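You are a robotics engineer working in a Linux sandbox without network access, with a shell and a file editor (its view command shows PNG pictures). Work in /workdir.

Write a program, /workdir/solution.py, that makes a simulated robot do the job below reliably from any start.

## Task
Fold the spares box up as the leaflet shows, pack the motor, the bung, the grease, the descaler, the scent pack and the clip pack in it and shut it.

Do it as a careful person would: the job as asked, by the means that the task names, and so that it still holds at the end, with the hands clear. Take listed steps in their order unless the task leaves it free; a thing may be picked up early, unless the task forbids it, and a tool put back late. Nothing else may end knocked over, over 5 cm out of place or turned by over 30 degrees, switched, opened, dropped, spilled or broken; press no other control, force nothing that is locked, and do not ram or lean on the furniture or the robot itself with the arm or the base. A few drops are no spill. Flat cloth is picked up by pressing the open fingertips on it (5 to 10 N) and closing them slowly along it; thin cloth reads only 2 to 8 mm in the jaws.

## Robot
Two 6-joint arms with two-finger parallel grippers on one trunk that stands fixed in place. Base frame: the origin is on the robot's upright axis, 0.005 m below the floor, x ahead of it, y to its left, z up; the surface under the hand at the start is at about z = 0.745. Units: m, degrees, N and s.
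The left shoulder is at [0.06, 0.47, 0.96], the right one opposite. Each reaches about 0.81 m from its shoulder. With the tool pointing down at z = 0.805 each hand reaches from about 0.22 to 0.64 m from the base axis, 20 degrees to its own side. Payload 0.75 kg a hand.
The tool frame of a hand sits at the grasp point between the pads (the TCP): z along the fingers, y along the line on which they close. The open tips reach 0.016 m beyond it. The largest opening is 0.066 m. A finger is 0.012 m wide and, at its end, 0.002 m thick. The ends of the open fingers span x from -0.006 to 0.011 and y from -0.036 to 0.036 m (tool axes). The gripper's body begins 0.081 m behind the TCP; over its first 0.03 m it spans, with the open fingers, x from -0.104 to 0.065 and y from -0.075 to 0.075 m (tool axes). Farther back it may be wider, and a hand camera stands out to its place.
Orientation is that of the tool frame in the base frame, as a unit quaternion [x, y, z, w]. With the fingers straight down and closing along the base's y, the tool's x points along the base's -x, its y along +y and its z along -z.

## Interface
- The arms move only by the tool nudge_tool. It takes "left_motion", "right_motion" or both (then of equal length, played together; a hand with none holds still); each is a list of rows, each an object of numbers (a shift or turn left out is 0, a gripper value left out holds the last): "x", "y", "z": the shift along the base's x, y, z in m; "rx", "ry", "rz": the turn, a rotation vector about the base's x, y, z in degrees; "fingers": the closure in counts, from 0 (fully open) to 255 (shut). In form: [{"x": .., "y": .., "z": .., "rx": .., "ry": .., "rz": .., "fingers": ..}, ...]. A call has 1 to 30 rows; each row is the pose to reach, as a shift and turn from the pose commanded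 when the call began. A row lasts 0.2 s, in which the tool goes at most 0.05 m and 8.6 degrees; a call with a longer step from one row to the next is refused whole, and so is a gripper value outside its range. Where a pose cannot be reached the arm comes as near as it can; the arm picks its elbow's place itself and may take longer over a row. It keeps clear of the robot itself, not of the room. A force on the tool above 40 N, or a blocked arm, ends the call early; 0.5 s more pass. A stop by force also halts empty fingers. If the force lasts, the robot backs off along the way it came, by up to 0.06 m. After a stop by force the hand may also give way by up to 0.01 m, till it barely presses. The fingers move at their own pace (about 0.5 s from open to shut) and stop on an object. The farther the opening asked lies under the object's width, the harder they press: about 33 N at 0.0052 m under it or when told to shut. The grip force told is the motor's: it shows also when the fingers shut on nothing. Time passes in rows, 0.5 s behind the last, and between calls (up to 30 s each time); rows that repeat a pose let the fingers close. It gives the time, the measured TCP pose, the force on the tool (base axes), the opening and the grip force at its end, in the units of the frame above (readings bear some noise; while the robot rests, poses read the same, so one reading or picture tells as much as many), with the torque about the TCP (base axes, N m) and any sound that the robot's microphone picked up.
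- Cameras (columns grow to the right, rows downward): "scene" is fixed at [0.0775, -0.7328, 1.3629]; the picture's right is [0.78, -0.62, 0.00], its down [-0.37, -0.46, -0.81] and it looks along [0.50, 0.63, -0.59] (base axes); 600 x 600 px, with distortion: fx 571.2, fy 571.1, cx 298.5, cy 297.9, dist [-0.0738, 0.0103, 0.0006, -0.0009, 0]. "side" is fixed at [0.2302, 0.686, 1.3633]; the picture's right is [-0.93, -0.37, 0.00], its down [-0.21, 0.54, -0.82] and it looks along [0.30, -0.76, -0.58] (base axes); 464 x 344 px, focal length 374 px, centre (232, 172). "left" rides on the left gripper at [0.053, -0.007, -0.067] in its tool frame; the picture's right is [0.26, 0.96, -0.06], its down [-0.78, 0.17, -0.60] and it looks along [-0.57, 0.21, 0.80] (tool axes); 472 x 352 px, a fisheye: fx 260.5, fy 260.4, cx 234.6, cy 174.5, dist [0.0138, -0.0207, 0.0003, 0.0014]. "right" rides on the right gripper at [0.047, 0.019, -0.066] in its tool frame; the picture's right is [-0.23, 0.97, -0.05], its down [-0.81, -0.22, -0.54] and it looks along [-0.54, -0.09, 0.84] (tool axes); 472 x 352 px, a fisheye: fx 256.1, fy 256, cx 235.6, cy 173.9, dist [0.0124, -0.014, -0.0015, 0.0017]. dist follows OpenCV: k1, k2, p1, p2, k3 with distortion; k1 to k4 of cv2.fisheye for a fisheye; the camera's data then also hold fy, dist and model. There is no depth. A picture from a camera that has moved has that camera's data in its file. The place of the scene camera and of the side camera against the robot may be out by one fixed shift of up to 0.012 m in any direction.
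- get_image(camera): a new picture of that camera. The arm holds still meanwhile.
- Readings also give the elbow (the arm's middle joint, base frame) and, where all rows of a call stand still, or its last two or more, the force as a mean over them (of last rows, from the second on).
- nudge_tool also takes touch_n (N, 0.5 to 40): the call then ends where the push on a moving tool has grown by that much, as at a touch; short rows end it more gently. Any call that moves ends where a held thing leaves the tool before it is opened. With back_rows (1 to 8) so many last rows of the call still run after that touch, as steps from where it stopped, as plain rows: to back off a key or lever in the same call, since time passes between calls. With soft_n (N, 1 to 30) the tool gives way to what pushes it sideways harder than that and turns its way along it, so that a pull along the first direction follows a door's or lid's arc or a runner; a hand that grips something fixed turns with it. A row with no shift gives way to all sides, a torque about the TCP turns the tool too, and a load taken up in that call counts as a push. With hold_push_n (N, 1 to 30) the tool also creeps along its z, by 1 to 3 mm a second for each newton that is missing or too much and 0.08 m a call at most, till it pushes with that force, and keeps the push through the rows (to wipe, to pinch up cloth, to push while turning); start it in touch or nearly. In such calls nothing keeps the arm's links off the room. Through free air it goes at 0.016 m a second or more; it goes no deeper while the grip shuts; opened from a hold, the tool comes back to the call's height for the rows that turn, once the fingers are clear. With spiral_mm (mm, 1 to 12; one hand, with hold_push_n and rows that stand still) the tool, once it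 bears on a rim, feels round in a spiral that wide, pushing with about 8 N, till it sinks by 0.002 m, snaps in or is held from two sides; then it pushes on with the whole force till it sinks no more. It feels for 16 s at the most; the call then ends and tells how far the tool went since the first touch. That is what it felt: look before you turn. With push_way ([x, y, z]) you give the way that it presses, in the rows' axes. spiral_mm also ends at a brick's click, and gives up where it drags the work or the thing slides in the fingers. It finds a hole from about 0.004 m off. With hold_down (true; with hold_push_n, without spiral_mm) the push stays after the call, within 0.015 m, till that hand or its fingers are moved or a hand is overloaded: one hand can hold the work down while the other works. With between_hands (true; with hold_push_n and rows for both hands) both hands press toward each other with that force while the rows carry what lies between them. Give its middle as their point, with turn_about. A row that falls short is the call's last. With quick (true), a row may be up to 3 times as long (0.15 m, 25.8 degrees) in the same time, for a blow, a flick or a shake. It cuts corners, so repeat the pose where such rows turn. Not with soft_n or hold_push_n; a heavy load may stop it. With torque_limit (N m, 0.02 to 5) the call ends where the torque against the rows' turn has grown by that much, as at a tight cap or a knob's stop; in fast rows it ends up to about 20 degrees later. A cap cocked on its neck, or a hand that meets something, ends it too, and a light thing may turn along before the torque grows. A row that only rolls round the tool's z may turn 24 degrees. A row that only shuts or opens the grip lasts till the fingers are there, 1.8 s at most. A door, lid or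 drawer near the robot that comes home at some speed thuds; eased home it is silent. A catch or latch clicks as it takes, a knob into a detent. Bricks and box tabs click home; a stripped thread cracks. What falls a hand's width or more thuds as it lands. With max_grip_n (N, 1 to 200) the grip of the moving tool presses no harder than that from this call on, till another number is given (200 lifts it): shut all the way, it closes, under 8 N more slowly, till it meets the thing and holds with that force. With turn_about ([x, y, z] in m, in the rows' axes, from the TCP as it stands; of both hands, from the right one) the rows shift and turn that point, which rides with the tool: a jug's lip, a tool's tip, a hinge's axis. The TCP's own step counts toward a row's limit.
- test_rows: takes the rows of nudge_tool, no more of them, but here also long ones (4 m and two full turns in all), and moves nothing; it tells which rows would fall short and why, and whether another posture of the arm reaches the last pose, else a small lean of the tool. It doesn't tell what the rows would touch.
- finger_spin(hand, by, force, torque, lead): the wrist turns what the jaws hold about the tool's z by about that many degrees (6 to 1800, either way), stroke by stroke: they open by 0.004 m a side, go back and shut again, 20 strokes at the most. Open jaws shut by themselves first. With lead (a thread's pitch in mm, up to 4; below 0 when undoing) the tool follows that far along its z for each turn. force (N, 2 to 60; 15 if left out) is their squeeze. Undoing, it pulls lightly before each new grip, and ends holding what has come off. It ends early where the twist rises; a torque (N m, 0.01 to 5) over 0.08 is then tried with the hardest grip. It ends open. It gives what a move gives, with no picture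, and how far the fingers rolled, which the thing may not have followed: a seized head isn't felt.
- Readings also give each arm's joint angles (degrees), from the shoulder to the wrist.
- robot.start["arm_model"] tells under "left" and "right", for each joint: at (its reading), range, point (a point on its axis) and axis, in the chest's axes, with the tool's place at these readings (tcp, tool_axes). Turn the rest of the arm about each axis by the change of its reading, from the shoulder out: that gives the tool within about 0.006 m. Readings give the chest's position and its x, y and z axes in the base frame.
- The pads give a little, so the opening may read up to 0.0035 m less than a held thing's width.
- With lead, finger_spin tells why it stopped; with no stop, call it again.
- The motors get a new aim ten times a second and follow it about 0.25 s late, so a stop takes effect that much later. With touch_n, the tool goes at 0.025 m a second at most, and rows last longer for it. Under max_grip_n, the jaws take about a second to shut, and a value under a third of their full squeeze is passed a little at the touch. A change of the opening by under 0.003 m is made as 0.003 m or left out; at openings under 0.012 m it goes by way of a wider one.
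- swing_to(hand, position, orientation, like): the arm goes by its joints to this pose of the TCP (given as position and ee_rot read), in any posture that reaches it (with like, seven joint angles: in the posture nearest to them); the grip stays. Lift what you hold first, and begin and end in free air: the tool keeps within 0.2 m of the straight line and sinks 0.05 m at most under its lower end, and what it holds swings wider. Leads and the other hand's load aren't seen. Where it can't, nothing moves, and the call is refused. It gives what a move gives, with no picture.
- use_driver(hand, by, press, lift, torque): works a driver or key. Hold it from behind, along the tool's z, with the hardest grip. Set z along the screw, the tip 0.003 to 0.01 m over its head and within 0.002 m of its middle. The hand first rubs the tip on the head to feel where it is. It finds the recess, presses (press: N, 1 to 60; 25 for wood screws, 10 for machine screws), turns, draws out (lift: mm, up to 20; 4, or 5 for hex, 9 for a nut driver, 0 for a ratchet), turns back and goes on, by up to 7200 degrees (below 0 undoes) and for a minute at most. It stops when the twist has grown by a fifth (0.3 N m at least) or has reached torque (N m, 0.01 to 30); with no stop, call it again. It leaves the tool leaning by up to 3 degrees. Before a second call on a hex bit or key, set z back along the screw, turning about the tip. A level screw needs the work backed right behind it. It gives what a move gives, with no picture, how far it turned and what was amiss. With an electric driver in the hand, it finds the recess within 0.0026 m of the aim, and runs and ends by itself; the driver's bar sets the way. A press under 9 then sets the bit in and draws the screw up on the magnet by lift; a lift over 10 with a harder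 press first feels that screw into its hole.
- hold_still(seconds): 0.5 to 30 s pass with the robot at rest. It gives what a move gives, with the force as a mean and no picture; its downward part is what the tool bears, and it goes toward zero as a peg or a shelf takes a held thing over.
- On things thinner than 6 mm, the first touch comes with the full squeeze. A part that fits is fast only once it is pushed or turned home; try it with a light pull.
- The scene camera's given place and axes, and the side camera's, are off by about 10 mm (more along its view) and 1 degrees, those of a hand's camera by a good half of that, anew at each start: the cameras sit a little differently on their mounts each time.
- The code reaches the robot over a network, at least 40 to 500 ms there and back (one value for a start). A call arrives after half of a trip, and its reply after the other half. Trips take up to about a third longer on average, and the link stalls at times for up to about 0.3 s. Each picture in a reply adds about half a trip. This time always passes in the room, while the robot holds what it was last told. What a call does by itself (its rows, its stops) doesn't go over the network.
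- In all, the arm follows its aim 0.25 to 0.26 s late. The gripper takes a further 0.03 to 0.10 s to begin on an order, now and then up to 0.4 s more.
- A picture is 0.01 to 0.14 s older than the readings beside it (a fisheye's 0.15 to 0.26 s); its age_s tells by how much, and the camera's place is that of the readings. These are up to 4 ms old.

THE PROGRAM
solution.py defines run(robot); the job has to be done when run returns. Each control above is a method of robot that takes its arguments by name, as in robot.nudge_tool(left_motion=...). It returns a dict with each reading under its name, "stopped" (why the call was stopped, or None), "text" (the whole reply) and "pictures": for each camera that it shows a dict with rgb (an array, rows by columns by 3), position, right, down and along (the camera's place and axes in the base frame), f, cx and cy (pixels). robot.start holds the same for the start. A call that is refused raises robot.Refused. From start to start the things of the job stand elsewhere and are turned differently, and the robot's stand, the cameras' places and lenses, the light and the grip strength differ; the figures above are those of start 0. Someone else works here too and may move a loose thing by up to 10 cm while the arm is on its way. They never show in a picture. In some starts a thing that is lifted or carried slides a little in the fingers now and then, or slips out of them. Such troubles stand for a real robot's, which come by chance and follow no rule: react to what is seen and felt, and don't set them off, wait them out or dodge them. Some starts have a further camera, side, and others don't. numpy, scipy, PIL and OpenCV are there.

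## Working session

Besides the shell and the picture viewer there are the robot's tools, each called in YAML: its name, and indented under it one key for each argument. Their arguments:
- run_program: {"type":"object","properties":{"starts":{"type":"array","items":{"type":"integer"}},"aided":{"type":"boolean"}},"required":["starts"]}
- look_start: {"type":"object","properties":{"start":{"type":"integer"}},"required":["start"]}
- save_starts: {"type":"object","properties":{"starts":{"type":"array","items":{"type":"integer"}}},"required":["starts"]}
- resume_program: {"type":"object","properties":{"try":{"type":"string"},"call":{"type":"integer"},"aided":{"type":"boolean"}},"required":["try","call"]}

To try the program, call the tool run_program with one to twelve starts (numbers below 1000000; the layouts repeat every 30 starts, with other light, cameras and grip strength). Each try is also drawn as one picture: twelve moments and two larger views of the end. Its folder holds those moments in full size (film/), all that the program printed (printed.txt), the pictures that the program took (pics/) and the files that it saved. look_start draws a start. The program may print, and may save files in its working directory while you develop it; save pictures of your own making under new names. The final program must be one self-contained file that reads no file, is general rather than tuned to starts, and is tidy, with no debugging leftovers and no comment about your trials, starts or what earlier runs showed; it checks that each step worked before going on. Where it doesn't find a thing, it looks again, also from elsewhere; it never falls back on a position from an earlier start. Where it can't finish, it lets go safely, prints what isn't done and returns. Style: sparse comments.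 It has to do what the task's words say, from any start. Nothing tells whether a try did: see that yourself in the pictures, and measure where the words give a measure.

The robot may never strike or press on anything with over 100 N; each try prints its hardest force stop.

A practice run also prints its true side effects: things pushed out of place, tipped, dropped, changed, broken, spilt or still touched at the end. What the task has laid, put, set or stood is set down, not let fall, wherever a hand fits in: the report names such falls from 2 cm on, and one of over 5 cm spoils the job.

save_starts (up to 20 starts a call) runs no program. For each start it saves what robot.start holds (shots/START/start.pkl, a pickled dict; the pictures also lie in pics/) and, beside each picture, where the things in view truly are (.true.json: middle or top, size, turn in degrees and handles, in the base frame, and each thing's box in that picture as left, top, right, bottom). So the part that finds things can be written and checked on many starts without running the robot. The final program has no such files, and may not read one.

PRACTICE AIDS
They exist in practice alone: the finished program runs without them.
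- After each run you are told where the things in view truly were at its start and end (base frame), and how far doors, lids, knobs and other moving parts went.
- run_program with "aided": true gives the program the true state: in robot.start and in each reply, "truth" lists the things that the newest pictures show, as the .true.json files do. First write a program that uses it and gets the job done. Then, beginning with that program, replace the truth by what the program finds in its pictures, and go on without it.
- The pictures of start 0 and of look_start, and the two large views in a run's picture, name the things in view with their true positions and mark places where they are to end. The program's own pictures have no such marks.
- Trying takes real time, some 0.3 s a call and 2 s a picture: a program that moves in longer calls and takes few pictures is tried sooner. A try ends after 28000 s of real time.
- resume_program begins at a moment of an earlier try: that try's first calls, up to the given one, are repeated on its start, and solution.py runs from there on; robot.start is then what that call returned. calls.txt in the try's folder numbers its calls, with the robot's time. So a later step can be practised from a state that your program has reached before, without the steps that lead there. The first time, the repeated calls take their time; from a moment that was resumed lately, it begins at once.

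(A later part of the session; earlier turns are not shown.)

```bash
cd /workdir && cat src/e_blank.py src/g_survey.py src/h_things.py
```

```text
NOMINAL_TABLE = 0.743
ERROR_SPREAD = np.r_[[5 * MM, 5 * MM, 1.5 * MM], np.radians([0.5, 0.5, 1.5, 0.8, 0.8, 3, 3, 3]),
                     [4 * MM] * 3, np.radians([0.3] * 3)]


def redness(rgb):
    return np.log((rgb[..., 0] + 8) / (rgb[..., 1] + 8))


def dark_parts(rgb):
    """The robot's own black parts, a little enlarged."""
    kernel = np.ones((7, 7), np.uint8)
    return cv2.dilate(cv2.morphologyEx((rgb.max(2) < 45).astype(np.uint8), cv2.MORPH_OPEN, kernel), kernel)


def card_threshold(rgb):
    """The redness that parts the card from the table."""
    values = np.clip(redness(rgb)[rgb.max(2) > 50] * 160 + 128, 0, 255).astype(np.uint8)
    level = cv2.threshold(values.reshape(1, -1), 0, 255, cv2.THRESH_OTSU)[0]
    return float(np.clip((level - 128) / 160, -0.15, 0.2))


def spot_blank(picture, level=NOMINAL_TABLE, cell=5 * MM):
    """Rough pose of the flat blank in one picture, and a score for it."""
    rgb = blur(picture.rgb, 0.8)
    limit = card_threshold(rgb)
    xs, ys = np.arange(-0.1, 1.0, cell), np.arange(-0.7, 0.7, cell)
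    grid = np.stack([*np.meshgrid(xs, ys), np.full((len(ys), len(xs)), level)], -1)
    card = (redness(rgb) > limit) & (rgb[..., 0] > 1.08 * rgb[..., 2])
    vote = (np.where(card, 1, np.where(redness(rgb) < limit, -1, -0.5)) * (dark_parts(rgb) == 0)).astype(np.float32)
    top = sample(vote, picture.project(grid)) * (apply(inv(picture.pose), grid)[..., 2] > 0.05)
    half = int(0.37 / cell)
    shape = np.zeros((2 * half + 1,) * 2, np.uint8)
    for panel in PANELS.values():
        cv2.fillPoly(shape, [np.round(panel[3] / cell + half).astype(np.int32)], 1)
    band = np.ones((9, 9), np.uint8)
    template = (2.0 * shape - cv2.dilate(shape, band) - 0.7 * cv2.erode(shape, band)).astype(np.float32)
    best = (-1, None)
    for yaw in range(-180, 180, 4):
        rotated = cv2.warpAffine(template, cv2.getRotationMatrix2D((half, half), -yaw, 1), template.shape)
        _, score, _, (i, j) = cv2.minMaxLoc(cv2.matchTemplate(top.astype(np.float32), rotated, cv2.TM_CCORR))
        if score > best[0]:
            best = score, frame(rot(EZ, yaw), [xs[i + half], ys[j + half], level])
    return best[1], best[0] / np.abs(template).sum()


def image_normals(picture, points, normals, tangents, pose):
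    uv = picture.project(points, pose)
    along = unit(picture.project(points + tangents * MM, pose) - uv)
    across = np.column_stack([along[:, 1], -along[:, 0]])
    return uv, across * np.sign(((picture.project(points + normals * MM, pose) - uv) * across).sum(1))[:, None]


def peaks(scores, allowed, offsets):
    """Per row the strongest allowed peak: its place and its height."""
    rows = np.arange(len(scores))
    crest = np.zeros_like(allowed)
    crest[:, 1:-1] = (scores[:, 1:-1] >= scores[:, :-2]) & (scores[:, 1:-1] > scores[:, 2:])
    rated = np.where(allowed & crest, scores, 0)
    k = np.clip(rated.argmax(1), 1, scores.shape[1] - 2)
    a, b, c = scores[rows, k - 1], scores[rows, k], scores[rows, k + 1]
    part = np.clip(0.5 * (a - c) / np.minimum(a - 2 * b + c, -1e-6), -1, 1)
    return offsets[k] + part * (offsets[1] - offsets[0]), rated[rows, k]


def fit_blank(picture, view, reach=30):
    """Camera pose in the frame of the flat blank and its weight matrix, or None."""
    points, normals = OUTLINE
    rgb = blur(picture.rgb, 0.8)
    red, limit = redness(rgb), card_threshold(rgb)
    strength, dark = rgb @ np.float32([1, -0.7, 0]), dark_parts(rgb).astype(np.float32)
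    for span in [r for r in (45, 30, 20, 12, 7, 4, 3) if r <= reach]:
        uv, across = image_normals(picture, points, normals, np.cross(normals, EZ), view)
        offsets = np.arange(-span - 3, span + 3.01, 0.5)
        lines = uv[:, None] + across[:, None] * offsets[:, None]
        profile, colour = sample(strength, lines), sample(red, lines)
        allowed = ((colour[:, :-12] > limit) & (colour[:, 12:] < colour[:, :-12] - 0.1)
                   & (sample(dark, lines)[:, 6:-6] < 0.5) & picture.inside(lines[:, 6:-6], 5))
        moved, height = peaks(profile[:, 4:-8] - profile[:, 8:-4], allowed, offsets[6:-6])
        found = height > 6
        if found.sum() < 40:
            return None
        seen = (uv + across * moved[:, None])[found]
        fit = least_squares(lambda x: ((picture.project(points[found], view @ twist(x)) - seen) * across[found]).sum(1),
                            np.zeros(6), loss="cauchy", f_scale=max(0.5, span / 6), x_scale=[MM] * 3 + [0.004] * 3,
                            max_nfev=15)
        view = view @ twist(fit.x)
    close = np.abs(fit.fun) < 1
    expected = (picture.inside(uv, 5) & (sample(dark, uv) < 0.5)).sum()
    if close.sum() < max(60, 0.55 * expected):
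        return None
    spread = 0.7 ** 2 * np.linalg.inv(fit.jac[close].T @ fit.jac[close]) + np.diag([0.25 * MM] * 3 + [0.001] * 3) ** 2
    return view, np.linalg.cholesky(np.linalg.inv(spread)).T


def calibrate(arms, box, sightings):
    """Fit the arms' errors and the blank's pose to (picture, view, weight) sightings."""
    size = len(ERROR_SPREAD)

    def placed(x):
        return box @ frame(rot(EZ, x[-1]), x[-4:-1] * 0.01)

    def misses(x):
        errors = {arm: x[i * size:(i + 1) * size] * ERROR_SPREAD for i, arm in enumerate(arms)}
        lenses = {arm: arm.lens(errors[arm]) for arm in arms}
        bases = {arm: inv(placed(x)) @ arm.base(errors[arm]) for arm in arms}
        rows = []
        for picture, view, weight in sightings:
            arm = picture.arm
            D = inv(view) @ bases[arm] @ chain(arm.hand, picture.q + errors[arm][5:11])[0] @ lenses[arm]
            rows.append(weight @ np.r_[D[:3, 3], (D[[2, 0, 1], [1, 2, 0]] - D[[1, 2, 0], [2, 0, 1]]) / 2])
        return np.array(rows)

    x = np.concatenate([arm.errors / ERROR_SPREAD for arm in arms] + [np.zeros(4)])
    trust = np.ones((len(sightings), 1))
    for turn in range(5):
        now = misses(x)
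        if turn > 1:
            trust = 1 / np.sqrt(1 + (now ** 2).mean(1, keepdims=True) / 6)
        slopes = np.array([((misses(x + 1e-4 * e) - now) * trust).ravel() / 1e-4 for e in np.eye(len(x))]).T
        x = x - np.linalg.lstsq(np.vstack([slopes, np.eye(len(x))[:-4]]), np.r_[(now * trust).ravel(), x[:-4]],
                                rcond=None)[0]
    for i, arm in enumerate(arms):
        arm.errors = x[i * size:(i + 1) * size] * ERROR_SPREAD
    return placed(x), np.sqrt((misses(x) ** 2).mean(1))
TABLE_GRID = Grid((0.1, -0.8), (1.0, 0.8), 3 * MM)
LEAFLET_WIDTH, LEAFLET_HEIGHT, LEAFLET_LEAN = 0.42, 0.3, 18
TINT_WEIGHTS = np.float32([1, 1, 0.25])


def bearing(arm, point):
    d = point - arm.shoulder
    return np.degrees(np.arctan2(d[1], d[0]))


def tints(picture):
    """Per pixel the logarithms of red over green, of blue over green, and of the brightness."""
    return np.log(blur(picture.rgb, 0.8) + 4) @ np.float32([[1, 0, 1 / 3], [-1, -1, 1 / 3], [0, 1, 1 / 3]])


def unlike(tint, other, weights=TINT_WEIGHTS):
    return np.linalg.norm((tint - other) * weights, axis=-1)


def behind_stand(eye, ways):
    """Whether the robot's stand cuts off these downward lines of sight."""
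    return eye[..., 0] + ways[..., 0] * np.maximum(eye[..., 2] - STAND_TOP, 0) / np.maximum(-ways[..., 2], 1e-3) < STAND_FRONT


def mosaic(pictures, images, points):
    """The mean of the images at points on the table, in favour of near and steep views, and its weight."""
    total, weights = 0, 1e-6
    for picture, image in zip(pictures, images):
        uv, ways = picture.project(points), points - picture.pose[:3, 3]
        clear = (sample(picture.clear, uv) > 0.99) & ~behind_stand(picture.pose[:3, 3], ways)
        weight = (clear * ways[..., 2] ** 4 / (ways ** 2).sum(-1) ** 3)[..., None]
        total, weights = total + weight * sample(image, uv), weights + weight
    return (total / weights).astype(np.float32), weights[..., 0]


def rectangle_depth(cells, points):
    """How far the points lie within the rectangle that the cells fill, though with gaps."""
    axes = rot(EZ, cv2.minAreaRect(np.float32(cells))[2])[:2, :2]
    cells, points, depths = cells @ axes, points @ axes, []
    for k, sign in ((0, 1), (0, -1), (1, 1), (1, -1)):
        strips = ((cells[:, 1 - k] - cells[:, 1 - k].min()) / 0.02).astype(int)
        depths.append(np.percentile(ndimage.maximum(sign * cells[:, k], strips, np.unique(strips)), 80) - sign * points[..., k])
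    return np.min(depths, 0)


class Surveyor(Mover):
    """Finds the blank, calibrates the arms and cameras on it, and maps the table."""

    def find_blank(self, pictures):
        for box, _, picture in sorted(((*spot_blank(p), p) for p in pictures), key=lambda s: -s[1]):
            if fit_blank(picture, inv(box) @ picture.pose, 20):
                self.scene.box = box
                return
        raise Trouble("the flat box was not found")

    def calibration_views(self, arm, count):
        """Varied postures from which the hand camera sees much of the blank's outline."""
        lens, options = Picture(self.robot.start["pictures"][arm.hand]), []
        outline = apply(self.scene.box, OUTLINE[0])
        for _ in range(6000):
            target = apply(self.scene.box, [0, 0.06, 0]) + self.random.normal(0, [0.04, 0.07, 0])
            R = pointing(bearing(arm, target) + self.random.uniform(-80, 80), self.random.uniform(0, 55),
                         self.random.uniform(-180, 180))
            sight = R @ unit([-0.72, 0, 0.7])
            if sight[2] > -0.5:
                continue
            eye = target + sight * self.random.uniform(0.17, 0.3) / sight[2]
            T = frame(R, eye - R @ arm.mount[:3, 3])
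            q, spare = arm.solve(T)
            if posture_margin(q, spare) < 0.4 or abs(q[3]) > 1.5 or T[2, 3] < self.scene.table + 0.1:
                continue
            uv = lens.project(outline, T @ arm.mount)
            free = lens.inside(uv, 15) & ((uv[:, 1] < 0.8 * lens.c[1]) | (abs(uv[:, 0] - lens.c[0]) < lens.w / 6))
            if (free & ~behind_stand(eye, outline - eye)).sum() > 140 and self.clearance(arm, [q], MAX_OPENING)[0] > 0.05:
                options.append(q)
            if len(options) >= 80:
                break
        if len(options) < count:
            raise Trouble("the box cannot be viewed")
        options, scale = np.array(options), np.array([2, 2, 2, 1, 1.5, 0.6])
        chosen = [options[np.argmax([arm.tool(q)[2, 3] - arm.tool(q)[2, 2] * 0.2 for q in options])]]
        while len(chosen) < count:
            chosen.append(options[np.min([np.linalg.norm((options - q) * scale, axis=1) for q in chosen], 0).argmax()])
        views = [chosen.pop(0)]
        while chosen:
            views.append(chosen.pop(int(np.argmin([np.abs(q - views[-1]).max() for q in chosen]))))
        return views

    def calibrate_arms(self):
        """Find the arms' errors and the table's height; gives the pictures that were taken."""
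        sightings, pictures, arms = [], [], list(self.arms.values())
        for arm in arms:
            self.park(self.other(arm))
            own = 0
            for q in self.calibration_views(arm, 11):
                self.travel(arm, arm.tool(q), MAX_OPENING)
                picture = self.look(arm)
                pictures.append(picture)
                fit = fit_blank(picture, inv(self.scene.box) @ picture.pose, 20) if own else None
                fit = fit or fit_blank(picture, inv(spot_blank(picture)[0]) @ picture.pose)
                fit = fit or fit_blank(picture, inv(self.scene.box) @ picture.pose, 45)
                if fit:
                    sightings.append((picture, *fit))
                    own += 1
                    if own in (1, 3, 6):
                        self.scene.box = calibrate(arms, self.scene.box, sightings)[0]
            if own < 7:
                raise Trouble("the %s camera did not make out the flat box" % arm.hand)
        self.scene.box, misses = calibrate(arms, self.scene.box, sightings)
        if np.sort(misses)[-3] > 3 or max(abs(arm.errors / ERROR_SPREAD).max() for arm in arms) > 4.5:
            raise Trouble("the views of the flat box do not agree")
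        self.scene.table = self.scene.box[2, 3] - HALF_CARD * MM
        for picture in pictures:
            picture.pose = picture.arm.tool(picture.q) @ picture.arm.lens()
        return pictures

    def view(self, arm, target, distance, merit=lambda sights: -4 * sights[:, 2]):
        """A picture of the target from about that far; merit rates the lines of sight."""
        eye = arm.lens()[:3, 3]
        sights = ORIENTATIONS @ unit(TIP + 0.008 * EZ - eye)
        R, sights = ORIENTATIONS[sights[:, 2] < -0.5], sights[sights[:, 2] < -0.5]
        R, sights, spans = np.tile(R, (2, 1, 1)), np.tile(sights, (2, 1)), np.repeat([1, 1.25], len(R))
        eyes = target - sights * distance * spans[:, None]
        poses = frame(R, eyes - R @ eye)
        q, spare = arm.solve(poses)
        scores = (merit(sights) - 2.5 * spans - 0.5 * np.abs((q - arm.q) * [2, 2, 2, 1, 1, 1]).max(1) - 0.15 * q[:, 3] ** 2
                  - 100 * (posture_margin(q, spare) < 0.4) - 30 * np.maximum(0, STAND_FRONT - eyes[:, 0]))
        best = np.argsort(-scores)[:300]
        i = best[np.argmax(scores[best] + 100 * np.minimum(self.clearance(arm, q[best], MAX_OPENING), 0.05))]
        self.travel(arm, poses[i], MAX_OPENING)
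        return self.look(arm)

    def overview(self):
        pictures = []
        for arm in reversed(self.arms.values()):
            self.park(self.other(arm))
            for spot in np.array([(0.6, 0.12), (0.6, 0.42), (0.36, 0.42)]) + self.random.normal(0, 0.015, (3, 2)):
                pictures.append(self.view(arm, np.append(spot * [1, SIDE[arm.hand]], self.scene.table), 0.33))
        return pictures

    def learn_colours(self, arm, pictures):
        """How card and table look to this hand's camera, and which of its pixels the open fingers hide."""
        images, tones = [tints(p) for p in pictures], []
        for out in (-0.012, 0.015):
            points = apply(self.scene.box, OUTLINE[0] + out * OUTLINE[1])
            points = points[points[:, 0] > np.percentile(points[:, 0], 40)]
            seen = np.vstack([sample(image, p.project(points)) for p, image in zip(pictures, images)])
            tones.append(np.median(seen[seen[:, 2] > np.percentile(seen[:, 2], 80) - 0.5], 0))
        arm.card, arm.table = tones
        shown = np.sum([np.min([unlike(image, tone, [1, 1, 0.2]) for tone in tones], 0) < 0.1 for image in images], 0)
        dark = np.median([image[..., 2] for image in images], 0) < arm.card[2] - 0.35
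        hidden = patches(grown(grown((shown == 0) & dark, -1), 3), 400)
        arm.clear = patches(~grown(hidden, 3), hidden.size / 4)

    def develop(self, picture):
        """Add the tints, and the pixels that no arm hides."""
        picture.tint, picture.clear = tints(picture), picture.arm.clear.astype(np.float32)
        centres, radii = arm_balls(self.other(picture.arm), *picture.other)
        local = apply(inv(picture.pose), centres)
        sizes = picture.f[0] * np.arctan((radii + 8 * MM) / np.linalg.norm(local, axis=1)) * 1.15
        for uv, size in zip(picture.pixels(local)[local[:, 2] > 0], sizes[local[:, 2] > 0]):
            cv2.circle(picture.clear, (int(uv[0]), int(uv[1])), int(size) + 1, 0, -1)
        return picture

    def map_table(self, pictures):
        """Find the table's outline and the leaflet that stands on it."""
        grid = TABLE_GRID
        top, weight = mosaic(pictures, [p.tint - p.arm.table for p in pictures], grid.points(self.scene.table))
        green = (unlike(top, 0, [1, 1, 0.1]) < 0.14) & (weight > 0.02)
        green = patches(grown(grown(green, -2), 2), 4000)
        if not green.any():
            raise Trouble("the table was not made out")
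        self.scene.inland = rectangle_depth(grid.xy[green], grid.xy)
        white = (~green & (top[..., 2] > 0.15) & (self.scene.inland > 0)).astype(np.float32)
        white[self.scene.gaps(grid.points(self.scene.table), np.zeros(1), only=PANELS) < 5 * MM] = 0
        patch, best = Grid((-0.27, -0.27), (0.271, 0.271), grid.cell), (0.5, None)
        for yaw in range(-40, 41, 2):
            x, y = np.moveaxis(patch.xy @ rot(EZ, yaw)[:2, :2], -1, 0)
            foot, around = ((x > -m) & (x < 0.05) & (abs(y) < LEAFLET_WIDTH / 2 + m) for m in (0, 0.03))
            around &= ~foot
            scores = cv2.filter2D(white, -1, foot / foot.sum() - around / around.sum())
            if scores.max() > best[0]:
                best = scores.max(), flat(*grid.xy.reshape(-1, 2)[scores.argmax()], self.scene.table, yaw)
        if best[1] is not None:
            half = LEAFLET_WIDTH / 2 + 0.01
            self.scene.blocks = {"leaflet": (best[1] @ frame(rot(EY, LEAFLET_LEAN)), [-0.004, -half, 0],
                                             [0.35, half, LEAFLET_HEIGHT])}
# name: (usual size of the part to grip, round or not, tint against the card's, spread of that tint)
KINDS = {
    "motor": ((48, 48, 21), True, (-0.1, 0.08, 0), (0.12, 0.12, 0.3)),
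    "bung": ((36, 36, 22), True, (-0.14, 0.2, -1.1), (0.1, 0.1, 0.3)),
    "grease": ((43, 43, 23), True, (0.02, -0.45, 0), (0.1, 0.22, 0.25)),
    "descaler": ((62, 40, 22), False, (-0.65, 0.28, -0.15), (0.2, 0.1, 0.3)),
    "scent pack": ((59, 36, 26), False, (-0.18, 0.14, 0.3), (0.08, 0.08, 0.17)),
    "clip pack": ((52, 36, 18), False, (0.8, -0.2, -0.5), (0.25, 0.2, 0.3)),
}
STRONGEST_TINTS = (-0.7, -0.5, -1.2), (0.85, 0.33, 0.4)
THING_LEVEL = 17 * MM


def box_mask(picture, scene):
    """The pixels that the box covers."""
    mask, frames = np.zeros((picture.h, picture.w), np.uint8), panel_frames(scene.angles)
    for name, (_, _, _, outline) in PANELS.items():
        rim = np.linspace(outline, np.roll(outline, -1, 0), 6, endpoint=False, axis=1).reshape(-1, 2)
        uv = picture.project(apply(scene.box @ frames[name], np.insert(rim, 2, 0, 1)))
        cv2.fillPoly(mask, [np.round(uv).astype(np.int32)], 1)
    return mask


def footprint(size, rounded):
    corners = turned(2, np.arange(24) * np.pi / 12)[:, :2, 0] if rounded else np.array([(1, 1), (1, -1), (-1, -1), (-1, 1)])
    return corners * size[:2] / 2


def thing_mask(picture, thing):
    corners = [np.insert(footprint(thing.size, thing.rounded), 2, z, 1) for z in (0.3 * thing.size[2], thing.size[2])]
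    return hull_mask((picture.h, picture.w), picture.project(apply(thing.pose, np.vstack(corners))))


def strangeness(picture, scene):
    """Per pixel, how unlike the table and the box it is; then its tint."""
    arm, tint = picture.arm, picture.tint
    plain = ((unlike(tint, arm.table) < 0.2) * picture.clear)[::4, ::4, None]
    local = (blur(tint[::4, ::4] * plain, 7) + 0.01 * arm.table) / (blur(plain, 7)[..., None] + 0.01)
    strange = unlike(tint, cv2.resize(local, (picture.w, picture.h)))
    shaded = arm.card + np.clip(tint[..., 2:] - arm.card[2], -0.6, 0.1) * np.float32([-0.3, 0.35, 1])
    strange = np.where(grown(box_mask(picture, scene), 3), np.minimum(strange, unlike(tint, shaded)), strange)
    return np.dstack([np.minimum(strange, 1), tint - arm.card]).astype(np.float32)


def match_shape(name, strange, grid, lean):
    """The best place for a kind of thing on a map that is seen along lean, and the cells that it covers."""
    size, rounded = np.array(KINDS[name][0]) * MM, KINDS[name][1]
    half = int(0.055 / grid.cell)
    levels = np.array([size[2] * 0.7 * (name == "motor"), size[2]]) - THING_LEVEL
    votes = strange + 0.4 * blur(strange, 0.006 / grid.cell) - 0.68

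    def rated(yaw, scale):
        rim = footprint(size * scale, rounded) @ rot(EZ, -yaw)[:2, :2] + np.multiply.outer(levels, lean)[:, None]
        fine = hull_mask((6 * half + 3,) * 2, rim.reshape(-1, 2) * 3 / grid.cell + 3 * half + 1)
        shape = cv2.resize(fine.astype(np.float32), (2 * half + 1,) * 2, interpolation=cv2.INTER_AREA)
        scores = cv2.filter2D(votes, -1, shape)
        return scores.max(), yaw, scale, np.unravel_index(scores.argmax(), scores.shape), rim.reshape(-1, 2)

    yaws = [0] if rounded else max(rated(yaw, 1)[:2] for yaw in range(0, 180, 12))[1] + np.arange(-6, 7, 2)
    _, yaw, scale, at, rim = max((rated(yaw, scale) for yaw in yaws for scale in (0.94, 1, 1.06)), key=lambda r: r[0])
    return Thing(name, flat(*grid.xy[at], 0, yaw), size * [scale, scale, 1], rounded), hull_mask(grid.shape, grid.pixels(grid.xy[at] + rim))


def spot_things(names, top, grid, allowed, lean):
    """Those of the named things that a map of strangeness, tints and what was seen shows."""
    strange, radius = np.clip(top[..., 0] / 0.1 - 1, 0, 1) * top[..., 4], round(0.066 / grid.cell)
    blobs = blur(strange, 0.014 / grid.cell) - 0.8 * blur(strange, 0.035 / grid.cell)
    crests = np.argwhere((blobs == ndimage.maximum_filter(blobs, radius)) & (blobs > 0.18) & allowed)
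    found = []
    for j, i in sorted(crests, key=lambda c: -blobs[tuple(c)])[:12]:
        patch = Grid(grid.xy[j, i] - radius * grid.cell, grid.xy[j, i] + (radius + 0.5) * grid.cell, grid.cell)
        near = np.dstack([sample(layer.copy(), grid.pixels(patch.xy)) for layer in np.moveaxis(top, 2, 0)])
        out, seen = np.linalg.norm(patch.xy - grid.xy[j, i], axis=-1), near[..., 4] > 0.9
        level = np.clip(0.55 * np.median(near[out < 0.014, 0]), 0.13, 0.4)
        own = np.where(seen, np.clip(1.5 * near[..., 0] / level - 1, 0, 1), 0.4) * np.clip(5.5 - out / 0.011, 0, 1)
        found.append([])
        for name in names:
            thing, shape = match_shape(name, own.astype(np.float32), patch, lean)
            core, ring = grown(shape, -round(0.005 / grid.cell)) & seen, grown(shape, round(0.012 / grid.cell)) & ~shape
            tint = np.clip(np.median(near[core, 1:4], 0), *STRONGEST_TINTS) if core.any() else np.full(3, 9)
            off = (tint - KINDS[name][2]) / KINDS[name][3]
            thing.score, thing.shown = own[shape].mean() - own[ring].mean() - 0.03 * off @ off, seen[shape].mean()
            found[-1].append(thing)
    if not found:
        return []
    rows, columns = linear_sum_assignment([[max(t.score, 0.2) for t in row] for row in found], maximize=True)
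    return [found[r][c] for r, c in zip(rows, columns) if found[r][c].score > 0.2]


class Finder(Surveyor):
    """Finds the things that are to be packed."""

    def spot(self, names, pictures, grid, lean=(0, 0)):
        scene = self.scene
        points = grid.points(scene.table + THING_LEVEL)
        top, weight = mosaic(pictures, [strangeness(p, scene) for p in pictures], points)
        seen = (weight > 0.05) & (TABLE_GRID.read(scene.inland, grid.xy + np.multiply(lean, THING_LEVEL)) > 5 * MM)
        known = list(scene.blocks) + [thing for thing in scene.things if thing.name not in names]
        allowed = scene.gaps(points, np.zeros(1), only=known) > 5 * MM
        things = spot_things(names, np.dstack([top, seen]), grid, allowed, lean)
        for thing in things:
            on_card = scene.gaps(thing.pose[None, :3, 3] + EZ * scene.box[2, 3], np.zeros(1), only=PANELS)[0] < 0
            thing.pose[2, 3] = scene.table + 2 * HALF_CARD * MM * on_card
        return things

    def find_things(self, pictures):
        """Find the things that are not yet packed, with more pictures as long as one is missing."""
        packed = [thing for thing in self.scene.things if thing.cell]
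        names = [name for name in KINDS if name not in [thing.name for thing in packed]]
        for _ in range(3):
            self.scene.things = packed + self.spot(names, pictures, TABLE_GRID)
            if len(self.scene.things) == len(KINDS):
                return
            pictures = [self.develop(p) for p in self.overview()]
            for arm in self.arms.values():
                self.park(self.other(arm))
                pictures.append(self.develop(self.view(arm, np.array([0.38, SIDE[arm.hand] * 0.12, self.scene.table]), 0.3)))

    def check_thing(self, arm, thing):
        """Look closely at a thing and note where it is; false if it is not there or not wholly in view."""
        for _ in range(2):
            centre = thing.pose[:3, 3] + EZ * THING_LEVEL
            picture = self.develop(self.view(arm, centre, 0.2, lambda sights: -8 * sights[:, 2]))
            way = centre - picture.pose[:3, 3]
            names = [t.name for t in self.scene.things if t is thing or not t.cell and apart(t.pose, thing.pose)[0] < 0.16]
            seen = self.spot(names, [picture], Grid(centre[:2] - 0.15, centre[:2] + 0.15, 1.5 * MM), -way[:2] / way[2])
            seen = [t for t in seen if t.name == thing.name]
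            if not seen:
                return False
            moved = apart(seen[0].pose, thing.pose)[0]
            thing.pose, thing.size = seen[0].pose, seen[0].size
            if moved < 0.025 and seen[0].shown > 0.8:
                return True
        return False

    def survey(self, pictures):
        self.find_blank(pictures)
        pictures = self.calibrate_arms() + self.overview()
        for arm in self.arms.values():
            self.learn_colours(arm, [p for p in pictures if p.arm is arm])
        self.map_table([self.develop(p) for p in pictures])
        self.find_things(pictures)

    def still_there(self, arm, thing):
        """Whether the open hand's camera shows the thing at its place."""
        picture = self.develop(self.look(arm))
        seen = grown(thing_mask(picture, thing), -2) & (picture.clear > 0)
        return seen.sum() < 200 or (strangeness(picture, self.scene)[seen, 0] > 0.12).mean() > 0.72

    def search(self):
        for arm in self.arms.values():
            self.let_go(arm)
        self.find_things([self.develop(p) for p in self.overview()])
```

```bash
cd /workdir && cat src/f_plan.py src/l_shift.py
```

```text
FINGER_BALLS = np.array([
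    (0, 1, 14, 1), (6, 1, 14, 1), (-1, 3, 7, 2.5), (7, 3, 7, 2.5), (-3, 4, -1, 3.5), (8, 4, -1, 3.5),
    (-6, 6, -10, 5), (9, 6, -10, 5), (-10, 9, -21, 6.5), (12, 9, -21, 6.5), (-14, 11, -33, 8), (15, 11, -33, 8),
    (-20, 14, -47, 9), (21, 14, -47, 9), (-10, 16, -63, 13), (10, 16, -63, 13)]) * MM
BODY_BALLS = np.array(
    [(x, y, -85, 16) for x in (-9, 9) for y in (-62, -37, -12, 12, 37, 62)]
    + [(52, -12, -78, 13), (52, 12, -78, 13), (32, 0, -82, 14), (-92, -10, -112, 20), (-92, 10, -112, 20),
       (-60, 0, -121, 18), (-15, 0, -115, 30), (0, 0, -155, 32), (0, 0, -200, 42)]) * MM
FOREARM_BALLS = np.linspace(0, 0.85, 6)
COMFORT = np.r_[np.tile(5 * MM - 0.08 * FINGER_BALLS[:, 2], 2), [12 * MM] * (len(BODY_BALLS) + len(FOREARM_BALLS))]
STAND_FRONT, STAND_TOP = 0.183, 0.86


def hand_balls(opening):
    finger = FINGER_BALLS + [0, opening / 2, 0, 0]
    return np.vstack([finger, finger * [1, -1, 1, 1], BODY_BALLS])


def finger_edges(finger, opening):
    """Tip corners and edge directions of the finger on the +y or -y side, or of both as one (0)."""
    flanks = [(finger, 0, 0.087), (finger, 2 * MM, 0.4)] if finger else [(-1, 2 * MM, 0.4), (1, 2 * MM, 0.4)]
    corners = [(TIP[0] + x * 5 * MM, s * (opening / 2 + y), 16 * MM) for x in (-1, 1) for s, y, _ in flanks]
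    return np.array(corners), np.array([(0.35 * x, s * slope, -1) for x in (-1, 1) for s, _, slope in flanks])


def arm_balls(arm, route, opening):
    """Centres (..., balls, 3) and radii of spheres that cover the hand and the forearm."""
    balls = hand_balls(opening)
    tool, points, _ = chain(arm.hand, np.asarray(route) + arm.errors[5:11])
    forearm = points[..., 2:3, :] + FOREARM_BALLS[:, None] * (points[..., 3:4, :] - points[..., 2:3, :])
    centres = np.concatenate([apply(tool, balls[:, :3]), forearm, apply(tool, arm.load[:, :3])], -2)
    return apply(arm.base(arm.errors), centres), np.r_[balls[:, 3], [0.04] * len(FOREARM_BALLS), arm.load[:, 3]]


def block_distance(points, low, high, rounded=False):
    d = np.maximum(low - points, points - high)
    if rounded:
        d[..., 0], d[..., 1] = np.hypot(points[..., 0], points[..., 1]) - high[0], -1
    outside = np.maximum(d, 0)
    return (np.sqrt(np.einsum("...i,...i", outside, outside))
            + np.minimum(np.maximum(np.maximum(d[..., 0], d[..., 1]), d[..., 2]), 0))


class Thing:
    """A block or a disc that stands on the origin of its pose."""

    def __init__(self, name, pose, size, rounded):
        self.name, self.pose, self.size, self.rounded = name, pose, np.array(size), rounded
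        self.cell, self.staged = None, False

    def block(self):
        return self.pose, self.size * [-0.5, -0.5, 0], self.size * [0.5, 0.5, 1], self.rounded

    def balls(self):
        radius = self.size.min() / 2
        return np.array([(*(self.size / 2 - radius) * [x, y, 0] + EZ * radius, radius)
                         for x in (-1, 0, 1) for y in (-1, 1)])


class Scene:
    """What is known of the table and the things on it."""

    def __init__(self):
        self.box = None
        self.angles = dict.fromkeys(PANELS, 0.0)
        self.table = NOMINAL_TABLE
        self.blocks = {"leaflet": (frame(rot(EY, 15), [0.58, 0, NOMINAL_TABLE]), [0, -0.5, 0], [0.3, 0.5, 0.32])}
        self.things = []
        self.inland = None

    def crease(self, name, angles=None):
        """Frame of a panel's crease: x out along the unfolded panel, y its inner normal, z the axis."""
        parent = panel_frames({**self.angles, **(angles or {})})[PANELS[name][0]]
        return self.box @ parent @ CREASES[name]

    def gaps(self, centres, radii, angles=None, touched=(), finger=0, ignored=(), only=None):
        """Distance of each sphere from the nearest obstacle; the finger may meet what is touched."""
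        blocks = {"table": (np.eye(4), [-9, -9, 0], [9, 9, self.table]),
                  "stand": (np.eye(4), [-1, -1, 0], [STAND_FRONT, 1, STAND_TOP]), **self.blocks}
        if self.box is not None:
            frames = panel_frames({**self.angles, **(angles or {})})
            blocks.update({name: (self.box @ frames[name], *SLABS[name]) for name in PANELS})
        exempt = np.zeros(len(radii))
        exempt[len(FINGER_BALLS) * (finger < 0):len(FINGER_BALLS) * (2 - (finger > 0))] = 1
        nearest = np.ones(centres.shape[:-1])
        blocks.update({thing: thing.block() for thing in self.things})
        for name in set(blocks if only is None else only) - set(ignored):
            pose, *shape = blocks[name]
            distance = block_distance(apply(inv(pose), centres.reshape(-1, 3)), *shape).reshape(nearest.shape)
            nearest = np.minimum(nearest, distance + exempt * (name in touched))
        return nearest - radii


def ball_gaps(centres, radii, others, other_radii):
    other_radii = np.broadcast_to(other_radii, others.shape[:-1]).ravel()
    others = others.reshape(-1, 3)
    squares = (centres ** 2).sum(-1)[..., None] + (others ** 2).sum(-1) - 2 * centres @ others.T
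    return (np.sqrt(np.maximum(squares, 0)) - other_radii).min(-1) - radii


def joint_line(arm, a, b, step=0.02, turn=5.5):
    if a[4] * b[4] < 0:
        # The wrist goes through its straight posture with the other joints at rest.
        across = np.tile(a + (b - a) * a[4] / (a[4] - b[4]), (4, 1))
        across[:, 4] = np.radians(np.linspace(-10, 10, 4)) * np.sign(b[4])
        return [*joint_line(arm, a, across[0]), *across[1:], *joint_line(arm, across[-1], b)]
    move = np.abs(b - a)
    count = int(np.ceil(max(np.degrees(move).max() / turn, apart(arm.tool(a), arm.tool(b))[0] / step, 1)))
    while True:
        line = np.linspace(a, b, count + 1)
        poses = chain(arm.hand, line)[0]
        excess = (np.transpose(apart(poses[:-1], poses[1:])) / [1.4 * step, 1.15 * turn]).max()
        if excess <= 1:
            return line[1:]
        count = int(np.ceil(count * excess))


class Mover(Rig):
    """Moves through free air that keep clear of the scene and of the other arm."""

    def __init__(self, robot):
        super().__init__(robot)
        self.scene = Scene()
        self.random = np.random.default_rng(0)

    def clearance(self, arm, route, opening):
        balls, other = arm_balls(arm, route, opening), self.other(arm)
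        return np.minimum(self.scene.gaps(*balls),
                          ball_gaps(*balls, *arm_balls(other, other.q, other.opening)) - 8 * MM).min(-1)

    def reachable(self, arm, point):
        """The orientations with which the fingertips can be brought to a point."""
        return ORIENTATIONS[posture_margin(*arm.solve(frame(ORIENTATIONS, point - ORIENTATIONS @ TIP))) > -0.4]

    def choose(self, arm, paths, merit, opening, states=None, touched=(), finger=0, avoid=None, floor=-np.inf):
        """Index and score of the best of many paths (paths, steps, 4, 4); states are the folds at each step."""
        def bonus(margin):
            return np.where(margin > 0, -2 * (1 - np.minimum(margin, 1)) ** 2, -np.inf)

        q, spare = arm.solve(paths, arm.solve(paths[:, paths.shape[1] // 2])[0][:, None])
        scores = merit + bonus(posture_margin(q, spare).min(1)) - 0.1 * (q[..., 3] ** 2).max(1)
        order = np.argsort(-scores)
        best = None, floor
        for first in range(0, min(len(order), 4000), 100):
            batch = order[first:first + 100]
            batch = batch[scores[batch] > best[1]]
            room = np.ones(len(batch))
            for k in range(paths.shape[1]):
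                if len(batch):
                    balls = arm_balls(arm, q[batch, k], np.broadcast_to(opening, paths.shape[1])[k])
                    gaps = self.scene.gaps(*balls, states and states[k], touched, finger)
                    if avoid:
                        gaps = np.minimum(gaps, (ball_gaps(*balls, *avoid) - 12 * MM) * COMFORT / (25 * MM))
                    room = np.minimum(room, (gaps / COMFORT).min(1))
                    batch, room = (v[scores[batch] + bonus(room) > best[1]] for v in (batch, room))
            if len(batch):
                rated = scores[batch] + bonus(room)
                best = batch[rated.argmax()], rated.max()
        return best

    def _detours(self, arm, goal):
        def moved(q, up, back):
            T = arm.tool(q)
            wrist = T[:3, 3] - T[:3, 2] * WRIST - arm.shoulder
            shifted = wrist + EZ * up - unit(wrist * [1, 1, 0]) * back
            shifted *= min(1, 0.595 / np.linalg.norm(shifted))
            raised = arm.solve(frame(T[:3, :3], T[:3, 3] + shifted - wrist), q)[0]
            return raised if posture_margin(raised, 1) > 0 else np.r_[raised[:3], q[3:]]

        yield []
        for up, back in ((0.03, 0), (0.07, 0), (0.07, 0.06), (0.12, 0.03), (0.12, 0.12), (0.2, 0.06), (0.2, 0.18)):
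            yield [moved(goal, up, back)]
            yield [moved(arm.q, up, back)]
            yield [moved(arm.q, up, back), moved(goal, up, back)]
        for _ in range(150):
            ends = [moved(q, *self.random.uniform(0, [0.2, 0.15])) for q in (arm.q, goal)]
            for q in ends:
                q[0] += self.random.normal(0, 0.12)
            middle = moved(sum(ends) / 2, *self.random.uniform(0, [0.1, 0.15]))
            yield [ends[0], middle, ends[1]]

    def plan(self, arm, goal, opening, margin):
        ends = self.clearance(arm, [arm.q, goal], opening)
        places = [arm.tool(q)[:3, 3] for q in (arm.q, goal)]
        best = (-1, None)
        for vias in self._detours(arm, goal):
            if any(posture_margin(q, 1) < -0.3 for q in vias):
                continue
            stops = [arm.q] + vias + [goal]
            route = [q for a, b in zip(stops, stops[1:]) for q in joint_line(arm, a, b)]
            path = arm.tool(np.array(route))[:, :3, 3]
            needed = np.min([np.full(len(route), margin)] + [gap - 3 * MM + 0.2 * np.linalg.norm(path - p, axis=1)
                                                             for gap, p in zip(ends, places)], 0)
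            slack = (self.clearance(arm, route, opening) - needed).min()
            if slack > best[0]:
                best = slack, route
            if slack >= 0:
                break
        if best[0] < -0.01:
            raise Trouble("no clear way for the %s arm" % arm.hand)
        return best[1]

    def travel(self, arm, T, opening=None, exact=False, near=None):
        goal, spare = arm.solve(T, near)
        if posture_margin(goal, spare) < -0.3:
            raise Trouble("a place is out of the %s arm's reach" % arm.hand)
        opening = arm.asked if opening is None else opening
        for margin in (0.018, 0.04, 0.03):
            route = [arm.q] + self.plan(arm, goal, max(opening, arm.opening), margin)
            try:
                self.send({arm: arm.aims(route[1:] + route[-1:] * 2)}, None if opening == arm.asked else {arm: [opening]})
            except FellShort:
                continue
            if apart(arm.tool(), T)[0] < (0.01 if len(arm.lags) > 4 else 0.03):
                break
            arm.guess_told()
        else:
            raise Trouble("the %s arm did not get to its place" % arm.hand)
        if not len(arm.load):
            arm.learn_lag((route[-1] - route[max(0, len(route) - 4)]) * arm.way > np.radians(0.7))
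        if exact:
            self.settle(arm, T)

    def park(self, arm):
        """Out of the other hand's way, with the camera toward the middle."""
        T = frame(pointing(-81 * SIDE[arm.hand], 25, 0), [0.35, SIDE[arm.hand] * 0.35, 0.99])
        if apart(arm.tool(), T)[0] > 0.02 or arm.asked < MAX_OPENING - MM:
            self.travel(arm, T, MAX_OPENING)
MASS_CENTRE = np.array([0, 0.062, 0])
FRICTION_RADIUS = 0.155
# x, y (mm) and the direction into the card (degrees) of places on the blank's edge that a fingertip can push
PUSH_SPOTS = [(0, -188.3, 90), (50, -191.4, 90), (87.5, -170, 177), (116, -137.5, 90), (141.2, -98, 180), (143, -50, 180),
              (143, 10, 180), (143, 62, 180), (141.2, 98, 180), (130, 205, 180), (130, 245, 180), (112, 269.6, -112),
              (76, 307, -165), (55, 328.8, -90), (0, 328.8, -90)]


def _pushes(steps=4):
    """For each push: the fingertip's frame on the blank, its travel, and the blank's motion step by step."""
    spots = sorted({(s * x, y, (90 + s * (way - 90)) % 360) for x, y, way in PUSH_SPOTS for s in (-1, 1)})
    pushes = []
    for (x, y, way), askew in ((spot, askew) for spot in spots for askew in (0, -18, 18)):
        contact, force = flat(x * MM, y * MM, 0, way), rot(EZ, way + askew)[:, 0]
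        lever = contact[:3, 3] - MASS_CENTRE
        spin = np.cross(lever, force)[2] / FRICTION_RADIUS ** 2 + 1e-3
        pivot = MASS_CENTRE + np.cross(EZ, force) / spin
        for travel in np.array([10, 18, 28, 42, 60, 85, 115, 150]) * MM:
            turn = np.degrees(travel / np.linalg.norm(contact[:3, 3] - pivot)) * np.sign(spin)
            pushes.append((contact, travel + abs(askew) * MM, [hinge(pivot, EZ, a) for a in np.linspace(0, turn, steps + 1)]))
    return map(np.array, zip(*pushes))


PUSH_CONTACTS, PUSH_EFFORTS, PUSH_MOTIONS = _pushes()


def misplacement(box, place):
    """Below 1 where the blank lies well enough."""
    turn = (heading(box) - heading(place) + 180) % 360 - 180
    return np.sqrt((((box - place)[..., :2, 3] / [0.014, 0.025]) ** 2).sum(-1) + (turn / 4.5) ** 2)


def first_push(box, place, footing, room, barred):
    """The first of a few pushes that bring the blank to its place; footing and room are maps for fingertip and card."""
    rim = np.vstack([OUTLINE[0][::8], MASS_CENTRE])
    boxes, costs, firsts, best = box[None], np.zeros(1), None, (3 * misplacement(box, place), None)
    for _ in range(5):
        starts = apply(boxes, apply(PUSH_CONTACTS, -0.012 * EX))
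        i, k = np.nonzero(TABLE_GRID.read(footing, starts) & (~barred if firsts is None else True))
        after, cost = boxes[i] @ PUSH_MOTIONS[k, -1], costs[i] + 1 + PUSH_EFFORTS[k] / 0.2
        order = np.argsort(cost + 0.5 * misplacement(after, place))[:12000]
        paths = boxes[i[order], None] @ PUSH_MOTIONS[k[order], 1:]
        fine = TABLE_GRID.read(footing, (paths @ PUSH_CONTACTS[k[order], None])[..., :3, 3]).all(1)
        rooms = TABLE_GRID.read(room, apply(paths[:, 1::2], rim))
        order = order[fine & rooms[..., :-1, 0].all((1, 2)) & rooms[..., -1, 1].all(1)]
        if not len(order):
            break
        cells = np.round(np.column_stack([after[order, :2, 3] / 0.008, heading(after[order]) / 2]))
        order = order[np.sort(np.unique(cells, axis=0, return_index=True)[1])[:400]]
        boxes, costs, firsts = after[order], cost[order], k[order] if firsts is None else firsts[i[order]]
        totals = costs + 3 * misplacement(boxes, place)
        best = min(best, (totals.min(), firsts[totals.argmin()]), key=lambda b: b[0])
    return best[1]


class Shifter(Packer):
    """Pushes the flat blank to where both hands can work on it."""

    def choose_place(self):
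        """The hands' roles, the working place, and a first place with table under the near ear's end."""
        self.near = -1 if self.scene.box[0, 0] > 0 else 1
        self.fore = self.arms["right" if self.near < 0 else "left"]
        self.aft = self.other(self.fore)
        places = flat(np.arange(0.4, 0.48, 0.005), 0, self.scene.box[2, 3], 90 + 90 * self.near)
        supports = np.array([(0.08, -0.13, 0), (0.08, 0.08, 0), (0.06, 0.25, 0), (0.125, -0.15, 0)]) * [self.near, 1, 1]
        depths = np.minimum(TABLE_GRID.read(self.scene.inland, apply(places, supports)), 0.015)
        self.place, self.first_place = places[depths[:, :3].min(1).argmax()], places[depths.min(1).argmax()]

    def plan_push(self, arm, contacts):
        """The shut fingertips come down beside the blank and slide along the table."""
        frames = np.concatenate([contacts[0] @ shift([(-0.012, 0, 0.015), (-0.012, 0, 0)]), contacts]) @ shift(-HALF_CARD * MM * EZ)
        R = self.reachable(arm, contacts[2, :3, 3])
        R = R[R[:, 2, 2] < -0.55]
        corners, edges = finger_edges(0, 0)
        points = np.vstack([corners, corners + 5 * MM * edges]) @ R.transpose(0, 2, 1) @ contacts[2, :3, :3]
        heights = points[..., 2] - points[..., 2].min(1, keepdims=True)
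        lead = np.where(heights < 1.5 * MM, points[..., 0], -1).max(1)
        overhang = ((points[..., 0] - lead[:, None]) / (heights + 0.1 * MM)).max(1)
        offsets = np.column_stack([lead, points[:, :4, 1].mean(1), points[..., 2].min(1)]) @ contacts[2, :3, :3].T
        paths = frame(R[:, None], frames[:, :3, 3] - offsets[:, None])
        i, score = self.choose(arm, paths, -3 * overhang ** 2 - 1 - R[:, 2, 2], 0, None, ("table", *PANELS))
        return i is not None and Stroke(arm, paths[i], 0, score)

    def push_blank(self):
        scene, barred = self.scene, np.zeros(len(PUSH_EFFORTS), bool)
        points = TABLE_GRID.points(scene.table + 0.008)
        gaps = scene.gaps(points, np.zeros(1), only=[*scene.blocks, *scene.things])
        span = np.min([np.linalg.norm(TABLE_GRID.xy - arm.shoulder[:2], axis=-1) for arm in self.arms.values()], 0)
        footing = (scene.inland > 0.008) & (points[..., 0] > STAND_FRONT + 0.05) & (gaps > 0.022) & (span < 0.73)
        room = np.dstack([gaps > 0.012, scene.inland > 0.05])
        for _ in range(12):
            k = first_push(scene.box, self.first_place, footing, room, barred)
            if k is None:
                break
            strokes = [self.plan_push(arm, scene.box @ PUSH_MOTIONS[k] @ PUSH_CONTACTS[k]) for arm in self.arms.values()]
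            stroke = max(filter(None, strokes), key=lambda s: s.score, default=None)
            if stroke and stroke.score > -2.5:
                return self.push(stroke, PUSH_MOTIONS[k, -1])
            barred |= apart(PUSH_CONTACTS, PUSH_CONTACTS[k])[0] < MM
        self.set_aside(min(scene.things, key=lambda t: off_blank(scene.box, t.pose[:3, 3]) + t.staged))

    def push(self, stroke, motion):
        arm = stroke.arm
        self.park(self.other(arm))
        self.approach(stroke)
        self.follow(arm, stroke.poses[1:2], step=0.005, rest=0)
        self.lean(arm, -2.5 * EZ)
        ways = unit(np.diff(stroke.poses[1:, :3, 3], axis=0))
        self.follow(arm, stroke.poses[2:], 1.5 * ways - 2 * EZ, step=0.008, rest=2)
        self.follow(arm, [shift(0.02 * EZ - 0.008 * ways[-1]) @ arm.tool()], rest=0)
        self.scene.box = self.scene.box @ motion
        self.inspect(arm)
```

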